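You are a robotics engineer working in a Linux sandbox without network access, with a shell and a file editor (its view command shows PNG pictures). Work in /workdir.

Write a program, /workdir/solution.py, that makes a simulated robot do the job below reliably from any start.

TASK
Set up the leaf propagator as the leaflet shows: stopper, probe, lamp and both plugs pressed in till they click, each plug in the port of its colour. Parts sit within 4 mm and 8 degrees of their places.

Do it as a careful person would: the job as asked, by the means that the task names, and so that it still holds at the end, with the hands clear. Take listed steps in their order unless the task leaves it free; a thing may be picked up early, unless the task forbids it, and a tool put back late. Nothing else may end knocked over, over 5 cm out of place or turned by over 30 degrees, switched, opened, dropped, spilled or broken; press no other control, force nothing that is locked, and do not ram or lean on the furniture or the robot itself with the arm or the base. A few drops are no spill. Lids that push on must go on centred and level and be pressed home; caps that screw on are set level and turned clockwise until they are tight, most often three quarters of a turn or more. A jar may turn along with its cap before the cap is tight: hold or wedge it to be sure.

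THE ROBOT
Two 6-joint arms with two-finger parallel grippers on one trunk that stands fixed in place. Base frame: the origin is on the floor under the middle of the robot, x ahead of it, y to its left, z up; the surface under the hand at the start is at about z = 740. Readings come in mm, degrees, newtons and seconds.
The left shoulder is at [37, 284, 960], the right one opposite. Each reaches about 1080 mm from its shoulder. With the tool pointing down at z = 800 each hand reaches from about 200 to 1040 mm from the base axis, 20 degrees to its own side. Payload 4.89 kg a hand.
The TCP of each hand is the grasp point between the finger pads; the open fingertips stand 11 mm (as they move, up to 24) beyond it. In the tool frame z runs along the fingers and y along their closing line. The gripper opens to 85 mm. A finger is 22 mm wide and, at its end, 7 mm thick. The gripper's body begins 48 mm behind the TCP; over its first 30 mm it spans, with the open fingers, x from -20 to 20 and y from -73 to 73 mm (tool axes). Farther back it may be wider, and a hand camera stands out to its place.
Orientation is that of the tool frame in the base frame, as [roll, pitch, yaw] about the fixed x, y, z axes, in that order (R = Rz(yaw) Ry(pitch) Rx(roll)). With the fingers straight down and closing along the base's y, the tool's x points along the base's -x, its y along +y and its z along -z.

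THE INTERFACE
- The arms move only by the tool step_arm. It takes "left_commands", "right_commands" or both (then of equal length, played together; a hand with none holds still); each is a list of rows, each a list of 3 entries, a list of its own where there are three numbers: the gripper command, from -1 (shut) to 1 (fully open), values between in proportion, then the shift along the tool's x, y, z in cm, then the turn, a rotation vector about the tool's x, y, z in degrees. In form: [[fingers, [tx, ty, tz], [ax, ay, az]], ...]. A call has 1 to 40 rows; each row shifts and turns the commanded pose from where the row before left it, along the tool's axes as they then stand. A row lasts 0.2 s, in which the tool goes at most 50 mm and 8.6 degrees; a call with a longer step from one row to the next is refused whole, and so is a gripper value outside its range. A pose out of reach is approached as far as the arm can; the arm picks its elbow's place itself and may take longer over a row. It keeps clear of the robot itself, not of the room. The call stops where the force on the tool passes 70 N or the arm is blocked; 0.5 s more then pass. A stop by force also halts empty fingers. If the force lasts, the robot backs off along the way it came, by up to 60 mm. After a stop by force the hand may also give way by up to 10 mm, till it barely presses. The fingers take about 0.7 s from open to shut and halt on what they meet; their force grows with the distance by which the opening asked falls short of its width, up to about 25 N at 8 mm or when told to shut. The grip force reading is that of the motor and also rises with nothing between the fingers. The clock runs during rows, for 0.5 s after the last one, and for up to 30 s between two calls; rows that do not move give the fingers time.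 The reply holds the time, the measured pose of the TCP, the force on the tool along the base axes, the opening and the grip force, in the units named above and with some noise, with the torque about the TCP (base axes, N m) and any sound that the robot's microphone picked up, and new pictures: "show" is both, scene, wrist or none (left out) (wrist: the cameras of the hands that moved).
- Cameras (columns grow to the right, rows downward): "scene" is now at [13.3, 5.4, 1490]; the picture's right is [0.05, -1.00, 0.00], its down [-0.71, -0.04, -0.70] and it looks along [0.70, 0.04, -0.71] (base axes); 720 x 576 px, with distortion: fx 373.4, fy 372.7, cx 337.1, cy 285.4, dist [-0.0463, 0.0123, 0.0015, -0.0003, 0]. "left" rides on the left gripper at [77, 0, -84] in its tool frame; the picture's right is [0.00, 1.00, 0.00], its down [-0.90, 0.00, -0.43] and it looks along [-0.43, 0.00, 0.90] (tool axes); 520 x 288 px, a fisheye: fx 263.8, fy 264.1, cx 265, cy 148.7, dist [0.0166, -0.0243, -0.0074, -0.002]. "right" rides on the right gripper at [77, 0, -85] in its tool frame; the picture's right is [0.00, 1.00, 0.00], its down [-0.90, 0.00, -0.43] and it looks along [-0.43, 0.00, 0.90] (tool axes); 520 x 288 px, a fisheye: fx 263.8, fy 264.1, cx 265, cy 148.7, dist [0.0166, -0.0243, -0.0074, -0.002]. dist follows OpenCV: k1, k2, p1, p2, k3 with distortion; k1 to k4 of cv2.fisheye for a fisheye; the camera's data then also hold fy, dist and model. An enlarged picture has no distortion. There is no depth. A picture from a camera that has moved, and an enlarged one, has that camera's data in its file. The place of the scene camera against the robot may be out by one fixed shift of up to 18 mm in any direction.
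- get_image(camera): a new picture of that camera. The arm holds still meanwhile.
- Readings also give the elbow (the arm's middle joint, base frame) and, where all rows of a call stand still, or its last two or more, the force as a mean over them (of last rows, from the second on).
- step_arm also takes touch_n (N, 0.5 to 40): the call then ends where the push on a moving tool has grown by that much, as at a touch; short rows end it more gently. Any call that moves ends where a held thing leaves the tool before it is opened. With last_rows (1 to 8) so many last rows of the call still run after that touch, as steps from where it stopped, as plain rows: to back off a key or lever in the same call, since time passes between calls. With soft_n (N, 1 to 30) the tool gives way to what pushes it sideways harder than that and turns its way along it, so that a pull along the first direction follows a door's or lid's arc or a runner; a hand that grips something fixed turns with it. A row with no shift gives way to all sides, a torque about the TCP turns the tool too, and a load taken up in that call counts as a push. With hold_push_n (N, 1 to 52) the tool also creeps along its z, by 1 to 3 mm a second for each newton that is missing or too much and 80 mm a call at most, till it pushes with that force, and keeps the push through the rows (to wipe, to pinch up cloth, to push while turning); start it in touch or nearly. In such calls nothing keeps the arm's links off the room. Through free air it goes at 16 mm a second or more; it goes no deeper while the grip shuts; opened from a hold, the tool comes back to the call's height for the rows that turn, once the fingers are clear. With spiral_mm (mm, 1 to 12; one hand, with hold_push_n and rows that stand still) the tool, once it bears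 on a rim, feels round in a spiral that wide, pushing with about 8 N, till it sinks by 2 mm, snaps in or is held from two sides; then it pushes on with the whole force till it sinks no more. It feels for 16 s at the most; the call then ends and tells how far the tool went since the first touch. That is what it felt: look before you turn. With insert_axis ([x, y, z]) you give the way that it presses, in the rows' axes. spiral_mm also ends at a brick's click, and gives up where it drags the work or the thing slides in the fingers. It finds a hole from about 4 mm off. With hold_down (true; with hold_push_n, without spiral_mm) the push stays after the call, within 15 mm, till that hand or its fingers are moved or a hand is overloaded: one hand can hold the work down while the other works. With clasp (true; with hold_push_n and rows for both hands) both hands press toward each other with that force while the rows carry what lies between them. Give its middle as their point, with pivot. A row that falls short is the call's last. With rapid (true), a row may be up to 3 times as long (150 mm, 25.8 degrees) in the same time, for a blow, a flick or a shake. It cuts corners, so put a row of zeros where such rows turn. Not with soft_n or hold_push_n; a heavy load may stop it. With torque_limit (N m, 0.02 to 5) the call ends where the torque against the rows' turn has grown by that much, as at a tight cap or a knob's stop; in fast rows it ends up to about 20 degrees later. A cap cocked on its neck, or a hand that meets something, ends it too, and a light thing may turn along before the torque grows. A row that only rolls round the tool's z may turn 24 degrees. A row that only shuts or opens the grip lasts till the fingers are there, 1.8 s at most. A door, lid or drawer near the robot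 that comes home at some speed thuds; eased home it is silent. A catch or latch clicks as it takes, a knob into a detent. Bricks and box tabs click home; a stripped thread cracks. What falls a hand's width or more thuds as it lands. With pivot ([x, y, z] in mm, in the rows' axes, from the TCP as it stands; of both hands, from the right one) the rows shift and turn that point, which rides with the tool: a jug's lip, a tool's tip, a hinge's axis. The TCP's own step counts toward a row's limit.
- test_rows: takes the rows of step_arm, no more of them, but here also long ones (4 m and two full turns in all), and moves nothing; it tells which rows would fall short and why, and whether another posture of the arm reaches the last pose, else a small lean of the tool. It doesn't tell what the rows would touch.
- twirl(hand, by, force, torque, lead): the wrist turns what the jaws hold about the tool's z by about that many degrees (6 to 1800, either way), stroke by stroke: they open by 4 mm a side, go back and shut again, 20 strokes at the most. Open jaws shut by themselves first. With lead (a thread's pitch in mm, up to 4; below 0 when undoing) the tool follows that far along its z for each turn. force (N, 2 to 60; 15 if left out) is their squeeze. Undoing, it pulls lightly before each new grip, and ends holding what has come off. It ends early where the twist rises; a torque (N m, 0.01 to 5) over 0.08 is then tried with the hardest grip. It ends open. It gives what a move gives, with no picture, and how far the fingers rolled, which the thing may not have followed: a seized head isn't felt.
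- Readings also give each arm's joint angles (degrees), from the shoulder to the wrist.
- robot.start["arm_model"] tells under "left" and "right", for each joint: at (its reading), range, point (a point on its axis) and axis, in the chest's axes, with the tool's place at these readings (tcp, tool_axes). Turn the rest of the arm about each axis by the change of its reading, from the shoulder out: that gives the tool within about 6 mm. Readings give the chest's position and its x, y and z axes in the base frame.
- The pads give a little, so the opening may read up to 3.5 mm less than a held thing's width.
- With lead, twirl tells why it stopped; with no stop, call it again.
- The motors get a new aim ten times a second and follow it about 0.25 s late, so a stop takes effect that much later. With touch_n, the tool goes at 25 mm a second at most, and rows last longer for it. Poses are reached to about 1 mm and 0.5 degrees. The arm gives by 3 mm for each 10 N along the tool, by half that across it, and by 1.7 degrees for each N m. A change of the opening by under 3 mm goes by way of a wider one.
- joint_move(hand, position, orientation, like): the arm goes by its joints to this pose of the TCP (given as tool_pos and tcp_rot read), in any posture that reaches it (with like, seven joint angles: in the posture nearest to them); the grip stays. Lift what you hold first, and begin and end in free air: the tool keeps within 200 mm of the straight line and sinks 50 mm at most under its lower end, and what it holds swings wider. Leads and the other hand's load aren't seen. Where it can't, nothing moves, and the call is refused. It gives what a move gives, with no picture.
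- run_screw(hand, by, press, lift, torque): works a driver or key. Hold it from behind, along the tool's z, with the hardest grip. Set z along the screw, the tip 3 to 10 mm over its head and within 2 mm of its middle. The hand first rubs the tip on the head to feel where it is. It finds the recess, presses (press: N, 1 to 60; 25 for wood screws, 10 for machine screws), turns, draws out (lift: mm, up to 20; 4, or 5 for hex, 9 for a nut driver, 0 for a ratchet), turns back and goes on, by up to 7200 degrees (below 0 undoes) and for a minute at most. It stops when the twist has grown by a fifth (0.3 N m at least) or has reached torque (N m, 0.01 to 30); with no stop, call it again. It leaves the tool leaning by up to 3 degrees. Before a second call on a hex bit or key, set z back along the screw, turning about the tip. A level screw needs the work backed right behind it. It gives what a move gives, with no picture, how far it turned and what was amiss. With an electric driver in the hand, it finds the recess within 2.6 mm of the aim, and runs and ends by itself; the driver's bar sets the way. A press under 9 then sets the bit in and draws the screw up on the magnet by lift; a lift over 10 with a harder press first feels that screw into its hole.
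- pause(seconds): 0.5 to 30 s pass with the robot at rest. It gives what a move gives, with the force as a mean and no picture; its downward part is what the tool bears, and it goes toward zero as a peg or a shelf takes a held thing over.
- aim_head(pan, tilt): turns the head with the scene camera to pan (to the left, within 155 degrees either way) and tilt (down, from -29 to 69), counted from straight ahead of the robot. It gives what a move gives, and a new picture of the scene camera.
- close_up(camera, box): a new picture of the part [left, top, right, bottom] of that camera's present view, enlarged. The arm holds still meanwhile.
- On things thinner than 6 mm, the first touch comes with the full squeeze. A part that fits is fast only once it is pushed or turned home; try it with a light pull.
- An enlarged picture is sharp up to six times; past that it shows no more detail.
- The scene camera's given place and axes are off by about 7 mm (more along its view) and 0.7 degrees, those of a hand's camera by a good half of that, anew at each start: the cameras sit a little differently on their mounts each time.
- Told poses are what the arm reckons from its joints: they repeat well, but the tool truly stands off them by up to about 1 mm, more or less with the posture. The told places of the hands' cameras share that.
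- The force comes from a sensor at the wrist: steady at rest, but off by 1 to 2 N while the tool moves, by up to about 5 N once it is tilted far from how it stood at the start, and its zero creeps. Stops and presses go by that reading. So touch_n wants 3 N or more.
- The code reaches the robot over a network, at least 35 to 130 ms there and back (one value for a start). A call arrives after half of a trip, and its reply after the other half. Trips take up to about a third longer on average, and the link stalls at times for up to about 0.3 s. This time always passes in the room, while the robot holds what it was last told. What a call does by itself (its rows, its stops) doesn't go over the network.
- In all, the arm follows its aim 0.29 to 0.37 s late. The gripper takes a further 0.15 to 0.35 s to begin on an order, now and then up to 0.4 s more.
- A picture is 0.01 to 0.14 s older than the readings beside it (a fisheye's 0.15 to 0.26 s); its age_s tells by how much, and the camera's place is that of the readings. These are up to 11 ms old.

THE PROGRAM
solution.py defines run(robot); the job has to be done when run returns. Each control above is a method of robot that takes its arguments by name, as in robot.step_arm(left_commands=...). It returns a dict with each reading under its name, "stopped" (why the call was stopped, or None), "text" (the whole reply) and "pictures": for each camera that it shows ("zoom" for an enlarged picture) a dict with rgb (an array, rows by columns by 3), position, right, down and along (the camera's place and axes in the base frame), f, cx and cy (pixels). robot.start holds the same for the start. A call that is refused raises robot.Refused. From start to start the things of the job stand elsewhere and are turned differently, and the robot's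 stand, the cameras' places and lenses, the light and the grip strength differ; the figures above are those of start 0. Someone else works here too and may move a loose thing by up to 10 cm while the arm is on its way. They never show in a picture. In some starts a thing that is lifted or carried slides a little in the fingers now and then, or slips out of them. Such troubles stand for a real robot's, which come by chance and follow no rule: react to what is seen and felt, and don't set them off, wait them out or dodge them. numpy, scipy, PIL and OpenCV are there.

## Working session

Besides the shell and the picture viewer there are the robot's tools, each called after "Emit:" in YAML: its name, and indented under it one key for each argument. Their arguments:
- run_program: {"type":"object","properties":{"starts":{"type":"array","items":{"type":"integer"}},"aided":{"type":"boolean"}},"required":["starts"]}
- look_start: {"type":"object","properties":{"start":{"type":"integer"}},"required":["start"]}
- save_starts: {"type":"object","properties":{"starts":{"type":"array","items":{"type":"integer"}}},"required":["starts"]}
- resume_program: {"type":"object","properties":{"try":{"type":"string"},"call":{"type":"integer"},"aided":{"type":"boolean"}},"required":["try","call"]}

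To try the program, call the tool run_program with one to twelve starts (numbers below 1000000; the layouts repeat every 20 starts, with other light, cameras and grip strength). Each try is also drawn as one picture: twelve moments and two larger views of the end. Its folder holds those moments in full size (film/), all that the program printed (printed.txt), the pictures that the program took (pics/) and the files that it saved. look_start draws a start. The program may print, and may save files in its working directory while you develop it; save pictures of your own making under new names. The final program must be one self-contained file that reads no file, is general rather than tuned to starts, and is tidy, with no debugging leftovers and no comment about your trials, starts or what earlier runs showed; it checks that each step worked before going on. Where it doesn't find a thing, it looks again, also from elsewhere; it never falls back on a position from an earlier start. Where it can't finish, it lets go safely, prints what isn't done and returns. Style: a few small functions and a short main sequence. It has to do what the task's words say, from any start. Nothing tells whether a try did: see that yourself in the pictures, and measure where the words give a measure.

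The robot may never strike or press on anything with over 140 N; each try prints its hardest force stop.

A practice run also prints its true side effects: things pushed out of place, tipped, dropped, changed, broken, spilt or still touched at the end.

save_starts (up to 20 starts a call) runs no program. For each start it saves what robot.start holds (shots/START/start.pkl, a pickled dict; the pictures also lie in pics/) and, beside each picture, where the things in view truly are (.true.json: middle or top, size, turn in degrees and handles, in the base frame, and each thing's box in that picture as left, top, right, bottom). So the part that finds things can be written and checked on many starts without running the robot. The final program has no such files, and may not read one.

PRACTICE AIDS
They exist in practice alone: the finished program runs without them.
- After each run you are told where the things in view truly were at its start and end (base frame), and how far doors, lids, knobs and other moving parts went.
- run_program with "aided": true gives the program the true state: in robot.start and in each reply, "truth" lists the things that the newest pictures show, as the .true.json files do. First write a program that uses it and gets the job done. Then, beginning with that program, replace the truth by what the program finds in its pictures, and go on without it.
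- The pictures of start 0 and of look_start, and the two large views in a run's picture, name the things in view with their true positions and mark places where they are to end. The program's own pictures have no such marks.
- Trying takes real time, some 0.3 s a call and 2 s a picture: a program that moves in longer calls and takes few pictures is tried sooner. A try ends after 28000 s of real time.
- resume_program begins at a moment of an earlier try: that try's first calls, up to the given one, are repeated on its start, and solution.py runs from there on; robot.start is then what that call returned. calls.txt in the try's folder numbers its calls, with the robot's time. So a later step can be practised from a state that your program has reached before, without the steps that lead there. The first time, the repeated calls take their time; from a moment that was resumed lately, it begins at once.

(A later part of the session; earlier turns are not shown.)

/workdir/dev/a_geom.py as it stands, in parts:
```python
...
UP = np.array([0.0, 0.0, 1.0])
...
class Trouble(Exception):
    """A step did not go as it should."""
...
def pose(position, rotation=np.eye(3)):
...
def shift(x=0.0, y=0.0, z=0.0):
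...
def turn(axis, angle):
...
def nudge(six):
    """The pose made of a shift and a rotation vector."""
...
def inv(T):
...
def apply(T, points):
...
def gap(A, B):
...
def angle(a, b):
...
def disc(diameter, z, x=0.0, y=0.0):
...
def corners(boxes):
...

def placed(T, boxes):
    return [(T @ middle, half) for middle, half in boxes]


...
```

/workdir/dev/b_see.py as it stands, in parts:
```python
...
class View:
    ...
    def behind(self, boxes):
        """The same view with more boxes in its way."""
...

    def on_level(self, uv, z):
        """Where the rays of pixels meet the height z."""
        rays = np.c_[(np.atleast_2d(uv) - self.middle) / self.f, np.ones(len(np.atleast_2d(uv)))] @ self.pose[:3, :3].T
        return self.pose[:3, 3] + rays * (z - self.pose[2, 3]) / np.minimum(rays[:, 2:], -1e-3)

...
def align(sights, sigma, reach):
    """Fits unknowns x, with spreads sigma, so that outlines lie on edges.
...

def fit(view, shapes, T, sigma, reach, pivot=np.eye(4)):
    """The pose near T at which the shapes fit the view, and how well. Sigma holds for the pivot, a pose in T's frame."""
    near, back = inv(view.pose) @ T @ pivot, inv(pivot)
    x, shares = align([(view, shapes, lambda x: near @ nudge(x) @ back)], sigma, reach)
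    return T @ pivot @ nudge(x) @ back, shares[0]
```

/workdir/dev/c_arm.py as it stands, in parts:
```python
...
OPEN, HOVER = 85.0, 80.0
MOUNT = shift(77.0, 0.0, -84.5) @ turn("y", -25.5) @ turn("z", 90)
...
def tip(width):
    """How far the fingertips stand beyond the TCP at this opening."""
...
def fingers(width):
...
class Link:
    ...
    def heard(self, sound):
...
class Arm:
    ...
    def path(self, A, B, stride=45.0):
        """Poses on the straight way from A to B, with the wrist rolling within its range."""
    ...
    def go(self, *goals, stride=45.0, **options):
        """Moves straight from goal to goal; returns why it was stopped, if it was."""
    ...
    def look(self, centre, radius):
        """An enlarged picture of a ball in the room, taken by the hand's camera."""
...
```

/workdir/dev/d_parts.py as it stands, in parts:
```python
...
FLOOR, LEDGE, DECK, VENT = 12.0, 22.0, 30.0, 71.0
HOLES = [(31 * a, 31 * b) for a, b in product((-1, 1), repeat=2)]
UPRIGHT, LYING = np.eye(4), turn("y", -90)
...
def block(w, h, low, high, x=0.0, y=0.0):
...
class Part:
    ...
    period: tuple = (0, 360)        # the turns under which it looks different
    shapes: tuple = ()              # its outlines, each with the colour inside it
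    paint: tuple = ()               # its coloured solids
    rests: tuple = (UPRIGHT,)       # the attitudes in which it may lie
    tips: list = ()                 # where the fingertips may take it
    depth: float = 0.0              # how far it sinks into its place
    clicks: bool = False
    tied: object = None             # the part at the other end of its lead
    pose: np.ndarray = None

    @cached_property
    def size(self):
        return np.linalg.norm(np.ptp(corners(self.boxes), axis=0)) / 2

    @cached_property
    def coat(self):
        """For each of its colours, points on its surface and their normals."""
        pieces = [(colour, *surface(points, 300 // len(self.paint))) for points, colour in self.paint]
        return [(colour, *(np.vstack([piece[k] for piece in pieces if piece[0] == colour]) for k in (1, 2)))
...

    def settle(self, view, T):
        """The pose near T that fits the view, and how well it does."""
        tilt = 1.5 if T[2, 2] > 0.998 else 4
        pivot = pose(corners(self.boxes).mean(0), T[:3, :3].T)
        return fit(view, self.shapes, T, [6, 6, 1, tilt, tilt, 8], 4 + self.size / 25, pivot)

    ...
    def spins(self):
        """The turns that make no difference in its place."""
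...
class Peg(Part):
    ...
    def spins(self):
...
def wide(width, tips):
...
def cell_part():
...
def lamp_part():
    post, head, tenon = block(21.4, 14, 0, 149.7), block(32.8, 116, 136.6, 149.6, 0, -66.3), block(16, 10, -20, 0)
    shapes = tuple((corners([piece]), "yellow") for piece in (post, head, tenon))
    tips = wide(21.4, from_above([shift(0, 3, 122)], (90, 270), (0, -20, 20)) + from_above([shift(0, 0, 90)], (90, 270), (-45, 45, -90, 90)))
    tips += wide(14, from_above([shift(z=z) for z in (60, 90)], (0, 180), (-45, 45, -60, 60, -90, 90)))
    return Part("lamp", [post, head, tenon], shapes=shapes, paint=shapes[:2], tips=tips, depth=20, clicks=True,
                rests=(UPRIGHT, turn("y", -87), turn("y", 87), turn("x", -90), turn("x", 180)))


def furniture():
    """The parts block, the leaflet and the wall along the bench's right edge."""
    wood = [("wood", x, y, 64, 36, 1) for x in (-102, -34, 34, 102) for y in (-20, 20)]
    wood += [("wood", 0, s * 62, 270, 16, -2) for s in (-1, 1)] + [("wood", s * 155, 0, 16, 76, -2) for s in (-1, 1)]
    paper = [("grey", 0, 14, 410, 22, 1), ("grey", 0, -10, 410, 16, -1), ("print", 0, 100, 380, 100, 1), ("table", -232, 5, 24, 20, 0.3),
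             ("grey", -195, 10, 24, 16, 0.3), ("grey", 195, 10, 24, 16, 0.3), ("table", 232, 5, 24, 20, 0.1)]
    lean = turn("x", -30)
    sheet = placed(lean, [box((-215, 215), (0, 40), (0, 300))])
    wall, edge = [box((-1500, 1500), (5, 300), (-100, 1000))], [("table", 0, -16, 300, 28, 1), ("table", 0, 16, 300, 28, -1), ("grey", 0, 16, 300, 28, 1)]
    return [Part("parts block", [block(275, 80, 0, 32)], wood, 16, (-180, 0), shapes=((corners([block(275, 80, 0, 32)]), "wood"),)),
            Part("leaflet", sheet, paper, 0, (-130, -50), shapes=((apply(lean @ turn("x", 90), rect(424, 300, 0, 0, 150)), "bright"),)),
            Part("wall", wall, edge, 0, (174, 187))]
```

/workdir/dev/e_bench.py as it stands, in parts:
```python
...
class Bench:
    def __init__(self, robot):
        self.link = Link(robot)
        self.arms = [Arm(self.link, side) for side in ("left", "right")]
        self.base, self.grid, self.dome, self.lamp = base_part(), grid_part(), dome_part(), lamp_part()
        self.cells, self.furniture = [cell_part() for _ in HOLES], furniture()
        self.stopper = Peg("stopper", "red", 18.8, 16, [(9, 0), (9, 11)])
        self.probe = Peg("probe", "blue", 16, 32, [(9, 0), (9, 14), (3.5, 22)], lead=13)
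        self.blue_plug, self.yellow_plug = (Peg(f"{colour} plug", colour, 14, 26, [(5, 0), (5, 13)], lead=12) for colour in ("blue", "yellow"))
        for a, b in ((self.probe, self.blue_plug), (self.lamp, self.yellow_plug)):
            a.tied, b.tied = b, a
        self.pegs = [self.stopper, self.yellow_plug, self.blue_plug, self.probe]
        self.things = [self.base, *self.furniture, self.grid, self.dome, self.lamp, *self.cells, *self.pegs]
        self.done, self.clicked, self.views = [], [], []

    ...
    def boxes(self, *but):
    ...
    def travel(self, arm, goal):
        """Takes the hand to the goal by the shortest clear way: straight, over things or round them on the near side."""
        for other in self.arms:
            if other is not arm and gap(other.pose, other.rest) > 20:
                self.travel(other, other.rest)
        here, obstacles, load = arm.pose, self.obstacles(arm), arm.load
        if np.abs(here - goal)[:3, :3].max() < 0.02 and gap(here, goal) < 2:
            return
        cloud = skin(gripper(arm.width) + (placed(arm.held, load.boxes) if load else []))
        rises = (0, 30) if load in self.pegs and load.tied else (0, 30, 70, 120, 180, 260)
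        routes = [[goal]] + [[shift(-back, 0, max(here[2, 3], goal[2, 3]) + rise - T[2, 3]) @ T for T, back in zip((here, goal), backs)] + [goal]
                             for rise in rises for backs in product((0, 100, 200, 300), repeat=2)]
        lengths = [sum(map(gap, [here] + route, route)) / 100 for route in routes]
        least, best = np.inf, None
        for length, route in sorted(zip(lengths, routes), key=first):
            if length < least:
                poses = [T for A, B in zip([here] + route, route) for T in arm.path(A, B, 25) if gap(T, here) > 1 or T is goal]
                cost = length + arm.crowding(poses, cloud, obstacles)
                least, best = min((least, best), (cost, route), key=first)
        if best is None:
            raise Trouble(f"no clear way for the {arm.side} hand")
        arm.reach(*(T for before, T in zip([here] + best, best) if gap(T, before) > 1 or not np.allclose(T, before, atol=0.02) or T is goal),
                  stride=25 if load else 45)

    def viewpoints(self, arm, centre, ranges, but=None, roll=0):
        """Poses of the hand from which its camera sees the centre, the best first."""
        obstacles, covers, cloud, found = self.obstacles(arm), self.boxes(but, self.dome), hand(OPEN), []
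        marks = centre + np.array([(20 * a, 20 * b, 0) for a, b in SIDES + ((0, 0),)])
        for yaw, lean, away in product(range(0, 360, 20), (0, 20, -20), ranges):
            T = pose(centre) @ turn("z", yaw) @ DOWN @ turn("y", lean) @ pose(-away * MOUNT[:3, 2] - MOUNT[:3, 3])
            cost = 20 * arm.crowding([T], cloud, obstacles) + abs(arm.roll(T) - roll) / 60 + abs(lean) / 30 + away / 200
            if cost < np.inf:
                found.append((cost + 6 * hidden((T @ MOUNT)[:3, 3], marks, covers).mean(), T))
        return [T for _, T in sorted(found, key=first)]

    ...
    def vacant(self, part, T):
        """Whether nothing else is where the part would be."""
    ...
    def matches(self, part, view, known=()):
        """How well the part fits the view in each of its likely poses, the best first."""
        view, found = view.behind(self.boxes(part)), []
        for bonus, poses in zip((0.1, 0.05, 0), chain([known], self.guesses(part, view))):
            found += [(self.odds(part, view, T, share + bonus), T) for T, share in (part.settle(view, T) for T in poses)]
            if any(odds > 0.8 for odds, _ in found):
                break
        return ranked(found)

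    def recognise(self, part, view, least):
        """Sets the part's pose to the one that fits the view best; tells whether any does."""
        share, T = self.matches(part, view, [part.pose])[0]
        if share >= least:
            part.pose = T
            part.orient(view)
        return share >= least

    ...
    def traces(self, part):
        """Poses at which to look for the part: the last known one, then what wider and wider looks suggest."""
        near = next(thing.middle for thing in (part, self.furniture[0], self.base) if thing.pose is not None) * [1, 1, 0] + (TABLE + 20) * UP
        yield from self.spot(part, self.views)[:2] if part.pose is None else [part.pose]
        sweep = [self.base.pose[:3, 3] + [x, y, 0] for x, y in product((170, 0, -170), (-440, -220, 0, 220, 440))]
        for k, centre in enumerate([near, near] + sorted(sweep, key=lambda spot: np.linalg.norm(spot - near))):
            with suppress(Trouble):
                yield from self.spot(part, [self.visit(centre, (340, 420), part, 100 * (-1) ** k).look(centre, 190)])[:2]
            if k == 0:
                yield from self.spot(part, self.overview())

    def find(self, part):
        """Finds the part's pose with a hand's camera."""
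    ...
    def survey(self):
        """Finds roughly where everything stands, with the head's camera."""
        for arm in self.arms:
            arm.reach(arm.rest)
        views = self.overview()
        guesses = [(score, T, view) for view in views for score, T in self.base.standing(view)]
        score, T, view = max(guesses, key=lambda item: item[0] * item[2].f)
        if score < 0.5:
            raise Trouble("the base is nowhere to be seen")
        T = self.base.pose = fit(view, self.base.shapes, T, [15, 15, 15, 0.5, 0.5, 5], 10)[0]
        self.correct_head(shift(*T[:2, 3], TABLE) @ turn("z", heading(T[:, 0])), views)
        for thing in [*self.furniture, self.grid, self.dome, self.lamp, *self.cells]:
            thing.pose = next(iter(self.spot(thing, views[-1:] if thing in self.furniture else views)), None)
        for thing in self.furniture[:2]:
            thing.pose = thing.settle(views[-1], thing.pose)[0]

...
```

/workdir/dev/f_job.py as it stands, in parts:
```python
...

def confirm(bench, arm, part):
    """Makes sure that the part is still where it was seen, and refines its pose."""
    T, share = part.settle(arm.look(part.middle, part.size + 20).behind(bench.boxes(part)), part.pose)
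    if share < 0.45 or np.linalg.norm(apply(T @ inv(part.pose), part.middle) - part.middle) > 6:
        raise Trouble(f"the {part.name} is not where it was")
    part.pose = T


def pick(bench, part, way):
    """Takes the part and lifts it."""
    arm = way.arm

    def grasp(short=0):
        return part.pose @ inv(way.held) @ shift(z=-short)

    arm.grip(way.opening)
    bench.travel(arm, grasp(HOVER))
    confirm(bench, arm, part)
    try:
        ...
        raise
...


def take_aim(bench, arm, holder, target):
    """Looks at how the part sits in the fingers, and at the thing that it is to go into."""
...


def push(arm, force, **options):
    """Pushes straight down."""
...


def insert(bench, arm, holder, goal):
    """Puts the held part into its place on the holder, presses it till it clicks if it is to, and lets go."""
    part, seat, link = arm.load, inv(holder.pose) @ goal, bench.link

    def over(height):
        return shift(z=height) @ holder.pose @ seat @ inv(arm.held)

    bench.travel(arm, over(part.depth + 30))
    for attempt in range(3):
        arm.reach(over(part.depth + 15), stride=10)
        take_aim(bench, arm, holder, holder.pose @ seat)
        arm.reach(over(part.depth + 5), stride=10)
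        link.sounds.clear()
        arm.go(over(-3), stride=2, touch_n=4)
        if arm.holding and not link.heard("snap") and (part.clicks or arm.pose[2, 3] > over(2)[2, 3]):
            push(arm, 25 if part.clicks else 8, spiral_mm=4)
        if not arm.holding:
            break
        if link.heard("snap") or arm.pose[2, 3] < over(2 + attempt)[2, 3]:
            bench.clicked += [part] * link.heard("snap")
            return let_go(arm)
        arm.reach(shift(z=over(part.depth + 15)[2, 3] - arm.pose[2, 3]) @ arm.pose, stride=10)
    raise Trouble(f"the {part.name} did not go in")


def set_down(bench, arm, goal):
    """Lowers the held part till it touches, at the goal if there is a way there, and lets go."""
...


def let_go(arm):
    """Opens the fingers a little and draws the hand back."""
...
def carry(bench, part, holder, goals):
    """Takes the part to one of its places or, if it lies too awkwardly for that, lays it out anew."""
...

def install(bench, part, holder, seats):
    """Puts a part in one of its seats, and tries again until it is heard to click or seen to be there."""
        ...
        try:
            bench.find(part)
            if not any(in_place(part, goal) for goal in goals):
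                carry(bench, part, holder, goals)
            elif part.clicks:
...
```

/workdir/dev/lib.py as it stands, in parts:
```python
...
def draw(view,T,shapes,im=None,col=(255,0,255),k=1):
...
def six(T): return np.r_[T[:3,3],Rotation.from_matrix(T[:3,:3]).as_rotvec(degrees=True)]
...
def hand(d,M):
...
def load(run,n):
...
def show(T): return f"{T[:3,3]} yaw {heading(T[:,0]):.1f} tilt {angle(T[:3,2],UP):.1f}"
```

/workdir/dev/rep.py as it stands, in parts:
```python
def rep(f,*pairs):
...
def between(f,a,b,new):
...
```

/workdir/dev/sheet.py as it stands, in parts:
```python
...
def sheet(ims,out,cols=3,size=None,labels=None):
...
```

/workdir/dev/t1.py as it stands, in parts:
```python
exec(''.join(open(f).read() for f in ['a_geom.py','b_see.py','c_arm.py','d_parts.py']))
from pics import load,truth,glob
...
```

View /tmp/a.png

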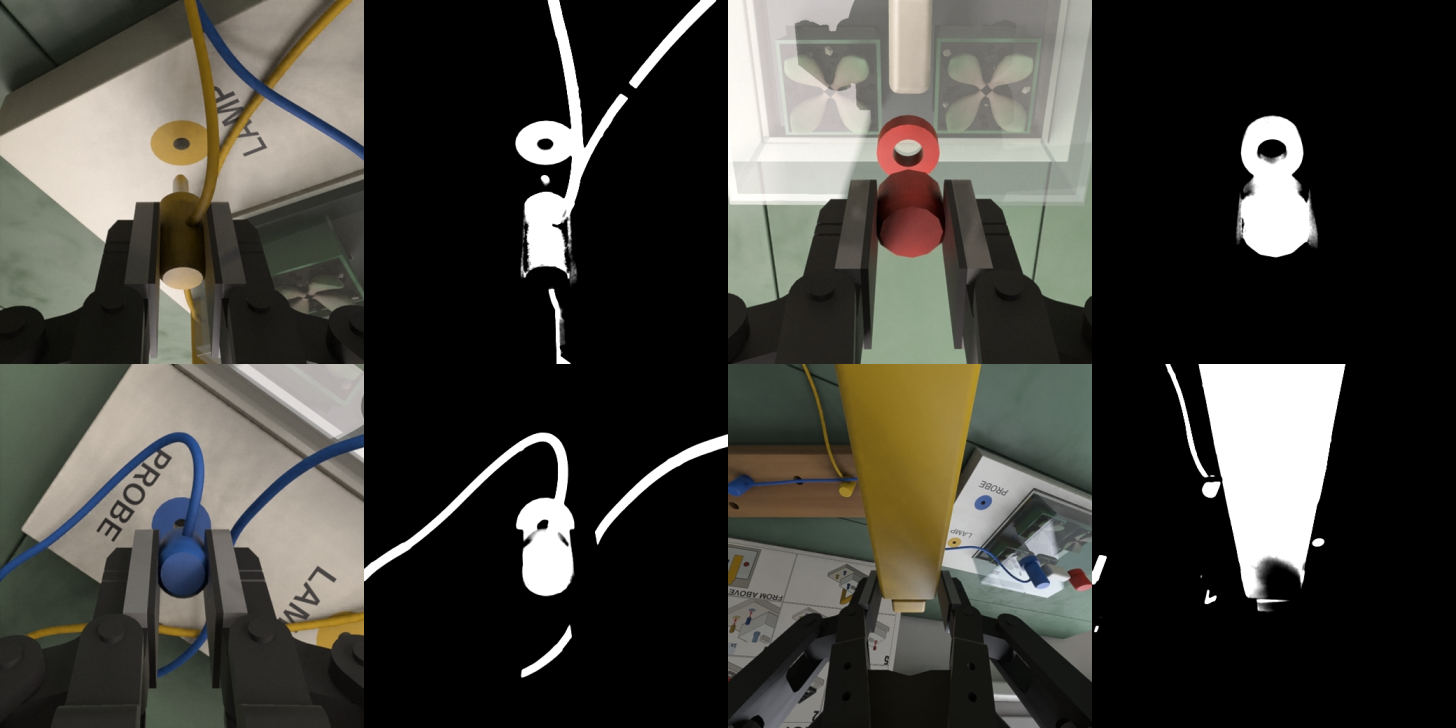

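```bash
cd /workdir/dev; export OMP_NUM_THREADS=1; python - <<'E'
from rep import *
between('b_see.py','def fit(',None,'''def fit(views, shapes, T, sigma, reach, pivot=np.eye(4)):
    """The pose near T at which the shapes fit the views, and how well they fit the last. Sigma holds for the pivot, a pose in T's frame."""
    back = inv(pivot)
    x, shares = align([(view, shapes, lambda x, near=inv(view.pose) @ T @ pivot: near @ nudge(x) @ back) for view in views], sigma, reach)
    return T @ pivot @ nudge(x) @ back, shares[-1]


''')
rep('b_see.py','''    def on_level(''','''    def ignoring(self, boxes):
        """The same view without what lies in line with the boxes."""
        eye = self.pose[:3, 3]
        return self.behind([(pose(eye + (middle[:3, 3] - eye) / 10, middle[:3, :3]), half / 10) for middle, half in boxes])

    def on_level(''')
rep('a_geom.py','def placed(','''def bevelled(piece, bevel):
    middle, half = piece
    return corners([(middle, half - bevel * (1 - axis)) for axis in np.eye(3)])


def placed(''')
rep('d_parts.py','''block(21.4, 14, 0, 149.7), block(32.8, 116, 136.6, 149.6, 0, -66.3), block(16, 10, -20, 0)
    shapes = tuple((corners([piece]), "yellow") for piece in (post, head, tenon))
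''','''block(21.8, 15, 0, 149.8), block(33.7, 116.8, 136, 149.2, 0, -66.7), block(16, 10, -20, 0)
    shapes = ((bevelled(post, 1.6), "yellow"), (bevelled(head, 1.9), "yellow"), (corners([tenon]), "yellow"))
''','wide(21.4,','wide(22,','wide(14, from','wide(15, from',
'''    def settle(self, view, T):
        """The pose near T that fits the view, and how well it does."""''','''    def settle(self, T, *views):
        """The pose near T that fits the views, and how well it fits the last."""''','return fit(view, self.shapes','return fit(views, self.shapes',
'''    pose: np.ndarray = None
''','''    pose: np.ndarray = None
    views: tuple = ()               # the close views that have shown it in this pose
''','HOLES = [','SPARE_HOLE, LEAD = (17.6, -12.0, 32.0), 380.0\nHOLES = [',
'''shapes=((corners([block(275, 80, 0, 32)]), "wood"),)),''','''
                 shapes=((corners([block(275, 80, 0, 32)]), "wood"), (disc(9.7, 0) + SPARE_HOLE, "-wood"))),''','(-180, 0), \n','(-180, 0),\n')
rep('e_bench.py','part.settle(view, T) for T in poses','part.settle(T, view) for T in poses','thing.settle(views[-1], thing.pose)','thing.settle(thing.pose, views[-1])',
'fit(view, self.base.shapes','fit([view], self.base.shapes','''            part.pose = T
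            part.orient''','''            part.pose, part.views = T, (view.behind(self.boxes(part)),)
            part.orient''','[(5, 0), (5, 13)]','[(5, 0), (5, 10), (3, 13)]',
'self.boxes(but, self.dome), hand(OPEN)','self.boxes(self.dome, but is not self.lamp and but), hand(OPEN)',
'''product((0, 100, 200, 300), repeat=2)]
        lengths = [sum(map(gap, [here] + route, route)) / 100 for route in routes]
''','''product((0, 60, 120, 200, 300), repeat=2)]
        lengths = [sum(map(gap, [here] + route, route)) / 100 for route in routes]
        if load and load.tied and load.tied.pose is not None:
            lengths += np.array([max(LEAD, *(gap(T @ arm.held, load.tied.pose) for T in route)) / 8 for route in routes])
''','''        self.cells, self.furniture = [cell_part() for _ in HOLES], furniture()
''','''        self.cells, self.furniture = [cell_part() for _ in HOLES], furniture()
        self.block = self.furniture[0]
''','(part, self.furniture[0], self.base)','(part, self.block, self.base)')
between('f_job.py','def confirm(','def pick(','''def confirm(bench, arm, part):
    """Makes sure that the part is still where it was seen, and refines its pose."""
    view = arm.look(part.middle, part.size + 20).behind(bench.boxes(part))
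    T, share = part.settle(part.pose, view)
    if share < 0.35 or np.linalg.norm(apply(T @ inv(part.pose), part.middle) - part.middle) > 6:
        raise Trouble(f"the {part.name} is not where it was")
    part.views += (view,)
    part.pose = part.settle(part.pose, *part.views)[0]


''')
between('f_job.py','def take_aim(','def push(','''def in_hand(arm, view):
    """How well the held part fits the view, and its pose in the hand: as it was taken or, if that doesn't fit, as it has slid."""
    part, pinch = arm.load, shift(z=tip(arm.width) - 10)
    plain, points, found = [(points, "any") for points, _ in part.shapes], corners(part.boxes), []
    for x, z, a in product((0, -6, 6), (0, -6, 6, 12), (0, -10, 10, -22, 22)):
        T = arm.pose @ pinch @ shift(x, 0, z) @ turn("y", a) @ inv(pinch) @ arm.held
        for shapes, reach in [(part.shapes, 5)] * bool(found) + [(plain, 1.5 + part.size / 40)]:
            T, share = fit([view], shapes, T, [1.5, 0.4, 1.5, 0.4, 2, 0.4], reach, inv(T) @ arm.pose @ pinch)
        slid = np.linalg.norm(apply(T, points) - apply(arm.pose @ arm.held, points), axis=1).mean()
        found.append((share - 0.1 * bool(found) - slid / (40 + part.size), inv(arm.pose) @ T))
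        if found[0][0] > 0.6:
            break
    return max(found, key=first)


def take_aim(bench, arm, holder, target):
    """Looks at how the part sits in the fingers, and at the thing that it is to go into."""
    part = arm.load
    middle = apply(arm.pose @ arm.held @ inv(part.pose), part.middle)
    view = arm.look((apply(target, part.depth * UP * (not part.clicks)) + middle) / 2, part.size + 35)
    pads = placed(arm.pose, fingers(arm.width - 3))
    share, held = in_hand(arm, view.behind(pads).ignoring(placed(target, [block(22, 22, -9, 1)] * isinstance(part, Peg))))
    if share > 0.35:
        arm.held = held
    view = view.behind(bench.boxes(holder) + placed(arm.pose @ arm.held, part.boxes))
    T, share = fit([view], holder.shapes, holder.pose, [1.5, 1.5, 0.3, 0.1, 0.1, 0.5], 2.5)
    if share > 0.4:
        holder.pose = T


''')
between('f_job.py','def insert(','def set_down(','''def insert(bench, arm, holder, goal):
    """Puts the held part into its place on the holder, presses it till it clicks if it is to, and lets go."""
    part, seat, link = arm.load, inv(holder.pose) @ goal, bench.link
    clicks = part.clicks and holder is not bench.block

    def over(height):
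        return shift(z=height) @ holder.pose @ seat @ inv(arm.held)

    bench.travel(arm, over(part.depth + 30))
    for attempt in range(3):
        take_aim(bench, arm, holder, holder.pose @ seat)
        arm.reach(over(part.depth + 20), over(part.depth + 5), stride=10)
        link.sounds.clear()
        arm.go(over(-3), stride=2, touch_n=4)
        if arm.holding and not link.heard("snap") and (clicks or arm.pose[2, 3] > over(2)[2, 3]):
            push(arm, 20 if clicks else 8, spiral_mm=4 + 2 * attempt)
        if not arm.holding:
            break
        if link.heard("snap") or (attempt or not clicks) and -4 < arm.pose[2, 3] - over(0)[2, 3] < 2 + attempt:
            bench.clicked += [part] * link.heard("snap")
            return let_go(arm)
        arm.reach(shift(z=over(part.depth + 30)[2, 3] - arm.pose[2, 3]) @ arm.pose, stride=10)
    raise Trouble(f"the {part.name} did not go in")


''')
rep('f_job.py','''            if cost < np.inf:
                yield''','''            cost += isinstance(part, Peg) * max(0, 30 - angle(apply(inv(held), MOUNT[:3, 3]), UP)) / 5
            if cost < np.inf:
                yield''','def install(','''def slacken(bench, plug, goal):
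    """Moves a plug to the spare hole of the parts block if its lead would else be too short for the goal."""
    if plug.pose is not None and gap(plug.pose, goal) > max(LEAD - 40, gap(bench.block.pose @ shift(*SPARE_HOLE), goal) + 30):
        bench.find(bench.block)
        bench.find(plug)
        hole = bench.block.pose @ shift(*SPARE_HOLE)
        if bench.vacant(plug, hole) and gap(plug.pose, hole) > 10:
            carry(bench, plug, bench.block, [hole @ turn("z", spin) for spin in plug.spins()])


def install(''','''        try:
            bench.find(part)
''','''        try:
            if part is bench.probe:
                slacken(bench, part.tied, goals[0])
            bench.find(part)
''')
E
cat > /tmp/a.py <<'E'
import sys; sys.path.insert(0,'/workdir/dev')
from lib import *
import re,time
ims=[]
for run in ('017_start13','017_start0'):
  for l in open(f'../runs/{run}/printed.txt'):
    m=re.match(r'\[(\d+) \d+s\] aim',l)
    if not m or int(m[1])>330: continue
    v,b,p,d=load(run,int(m[1])); arm=[a for a in b.arms if a.load][0]; h=arm.held=d['held0']
    target=arm.pose@h@shift(z=-p.depth-15); w=v.behind(placed(arm.pose,fingers(arm.width-3))).ignoring(placed(target,[block(22,22,-9,1)]*isinstance(p,Peg)))
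    t=time.time(); sh,H=in_hand(arm,w); t=time.time()-t
    N={'grid':'cell grid','cell':'leaf cutting cell','dome':'clear dome','lamp':'grow lamp','stopper':'vent stopper','probe':'blue probe'}
    mid=lambda H:apply(arm.pose@H@inv(p.pose),p.middle); tr=min([t for t in d['truth'] if t['name']==N.get(p.name,p.name)],key=lambda t:np.linalg.norm(mid(h)-t['centre']))
    o=f"{m[1]} {p.name} {sh:.2f} {t:.0f}s turn {six(H@inv(h))[4]:.1f} err0 {(mid(h)-tr['centre']).round(1)} err {(mid(H)-tr['centre']).round(1)} tilt {tr['tilt']}"
    for s in ([4,0,3,0,0,0],[0,0,7,0,8,0]):
        pin=shift(z=10); arm.held=inv(pin@nudge(np.array(s,float))@inv(pin))@H; s2,H2=in_hand(arm,w); o+=f" | {s2:.2f} {np.linalg.norm((arm.pose@H2@shift(z=-p.depth*p.clicks))[:2,3]-(arm.pose@H@shift(z=-p.depth*p.clicks))[:2,3]):.1f}"
    print(o,flush=True)
    if p.clicks: ims.append(draw(w,arm.pose@H,p.shapes))
sheet(ims,'/tmp/a.png',5)
V=[load('017_start0',n) for n in (225,229,233)]; p=V[0][2]; T=V[1][2].pose
for k in (1,2,3): T,sh=p.settle(T,*[v.behind(b.boxes(q)) for v,b,q,d in V[:k]]); p.pose=T; print(show(T),sh,p.middle)
E
python /tmp/a.py; python - <<'E'
import cv2
a=cv2.imread('/tmp/a.png'); cv2.imwrite('/tmp/a.png',cv2.resize(a,None,fx=.6,fy=.6,interpolation=cv2.INTER_AREA))
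E
```

```text
62 grid 0.92 0s turn 0.1 err0 [0.5 0.7 0.3] err [0.1 0.7 0.6] tilt 0 | 0.62 7.0 | 0.73 0.1
99 cell 0.82 0s turn 0.2 err0 [0.4 0.3 0.3] err [0.2 0.2 0.3] tilt 1 | 0.69 0.3 | 0.66 0.3
122 cell 0.85 0s turn 0.1 err0 [ 0.4  0.9 -0.2] err [ 0.2  0.9 -0.2] tilt 1 | 0.69 0.9 | 0.67 0.3
145 cell 0.88 0s turn 0.4 err0 [ 0.7  1.  -0.4] err [ 0.4  0.9 -0.4] tilt 1 | 0.71 0.2 | 0.69 0.1
168 cell 0.87 0s turn 0.1 err0 [ 0.9  0.8 -0.6] err [ 0.9  0.8 -0.3] tilt 1 | 0.71 0.1 | 0.67 0.8
191 dome 0.96 0s turn 0.3 err0 [-0.6  0.4 -0.7] err [-0.7  0.6 -0.2] tilt 0 | 0.84 0.2 | 0.81 0.0
215 stopper 1.00 0s turn -0.5 err0 [-1.   0.1  0.6] err [-0.9  0.3  0.6] tilt 1 | 0.81 0.9 | 0.81 1.2
237 probe 0.64 0s turn -0.1 err0 [-3.7  4.2 -0.4] err [-3.6  3.7 -0.7] tilt 13 | 0.53 5.7 | 0.63 11.3
259 lamp 0.99 0s turn -0.7 err0 [-2.4  1.4  2.4] err [-0.9  1.3  1.6] tilt 0 | 0.84 5.4 | 0.81 3.5
280 blue plug 0.63 2s turn -22.7 err0 [-1.3  1.1 -0.5] err [ 0.5 -2.6  6.7] tilt 0 | 0.67 0.8 | 0.67 0.5
302 yellow plug 0.85 0s turn -0.3 err0 [-2.  -0.7  1.5] err [-2.1 -0.7  2. ] tilt 2 | 0.81 3.6 | 0.81 0.5
323 yellow plug 0.85 0s turn -0.2 err0 [-2.  -0.3  1.6] err [-2.3 -0.4  1.7] tilt 2 | 0.81 3.6 | 0.81 0.5
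62 grid 0.96 0s turn 0.1 err0 [-0.1  0.2  0.7] err [-0.   0.2  0.7] tilt 0 | 0.82 0.1 | 0.76 0.0
85 cell 0.89 0s turn 0.3 err0 [0.7 0.9 0.5] err [0.5 0.8 0.6] tilt 1 | 0.74 0.2 | 0.71 0.1
108 cell 0.88 0s turn 0.3 err0 [1.  0.5 0.9] err [0.6 0.5 0.9] tilt 1 | 0.75 0.5 | 0.70 0.4
131 cell 0.87 0s turn 0.1 err0 [ 1.1 -0.7 -0.1] err [ 1.  -0.4  0.2] tilt 1 | 0.72 0.9 | 0.61 3.4
154 cell 0.88 0s turn 0.0 err0 [ 1.2  0.6 -0. ] err [0.9 0.6 0. ] tilt 1 | 0.74 0.5 | 0.71 0.4
177 dome 0.95 0s turn 0.6 err0 [ 0.5 -0.1  0.2] err [0.6 0.5 0.5] tilt 1 | 0.83 0.4 | 0.66 8.4
201 stopper 1.00 0s turn -0.4 err0 [0.3 0.9 0.6] err [0.3 1.1 0.6] tilt 1 | 0.82 2.7 | 0.83 1.5
241 probe 0.56 2s turn 10.2 err0 [-0.8  0.4 -1.6] err [-2.1  1.9  7.1] tilt 3 | 0.78 9.4 | 0.82 9.1
262 probe 0.85 0s turn 0.8 err0 [0.1 1.4 0.9] err [-0.4  1.1  0.3] tilt 3 | 0.63 1.4 | 0.70 1.5
[ 650.8  -436.53  747.32] yaw 2.8 tilt 81.8 0.8095238095238095 [ 645.85 -436.75  748.04]
[ 650.99 -436.47  747.15] yaw -23.3 tilt 87.5 0.8641975308641975 [ 646.   -436.7   747.37]
[ 650.89 -436.45  747.78] yaw -41.8 tilt 87.8 0.7 [ 645.9  -436.69  747.97]
```

View /tmp/a.png

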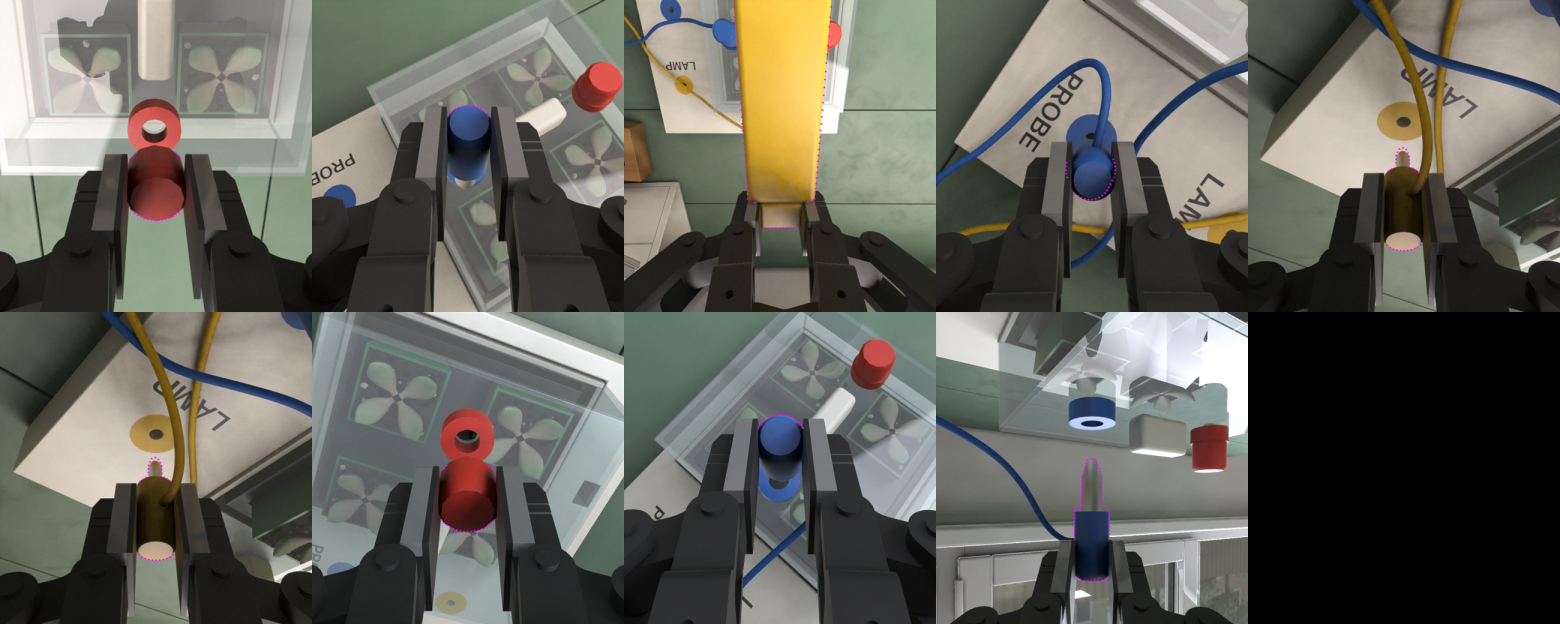

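```bash
cd /workdir/dev; grep -n "def in_hand" -A16 f_job.py; grep -n "def slacken" f_job.py
```

```text
87:def in_hand(arm, view):
88-    """How well the held part fits the view, and its pose in the hand: as it was taken or, if that doesn't fit, as it has slid."""
89-    part, pinch = arm.load, shift(z=tip(arm.width) - 10)
90-    plain, points, found = [(points, "any") for points, _ in part.shapes], corners(part.boxes), []
91-    for x, z, a in product((0, -6, 6), (0, -6, 6, 12), (0, -10, 10, -22, 22)):
92-        T = arm.pose @ pinch @ shift(x, 0, z) @ turn("y", a) @ inv(pinch) @ arm.held
93-        for shapes, reach in [(part.shapes, 5)] * bool(found) + [(plain, 1.5 + part.size / 40)]:
94-            T, share = fit([view], shapes, T, [1.5, 0.4, 1.5, 0.4, 2, 0.4], reach, inv(T) @ arm.pose @ pinch)
95-        slid = np.linalg.norm(apply(T, points) - apply(arm.pose @ arm.held, points), axis=1).mean()
96-        found.append((share - 0.1 * bool(found) - slid / (40 + part.size), inv(arm.pose) @ T))
97-        if found[0][0] > 0.6:
98-            break
99-    return max(found, key=first)
100-
101-
102-def take_aim(bench, arm, holder, target):
103-    """Looks at how the part sits in the fingers, and at the thing that it is to go into."""
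202:def slacken(bench, plug, goal):
```

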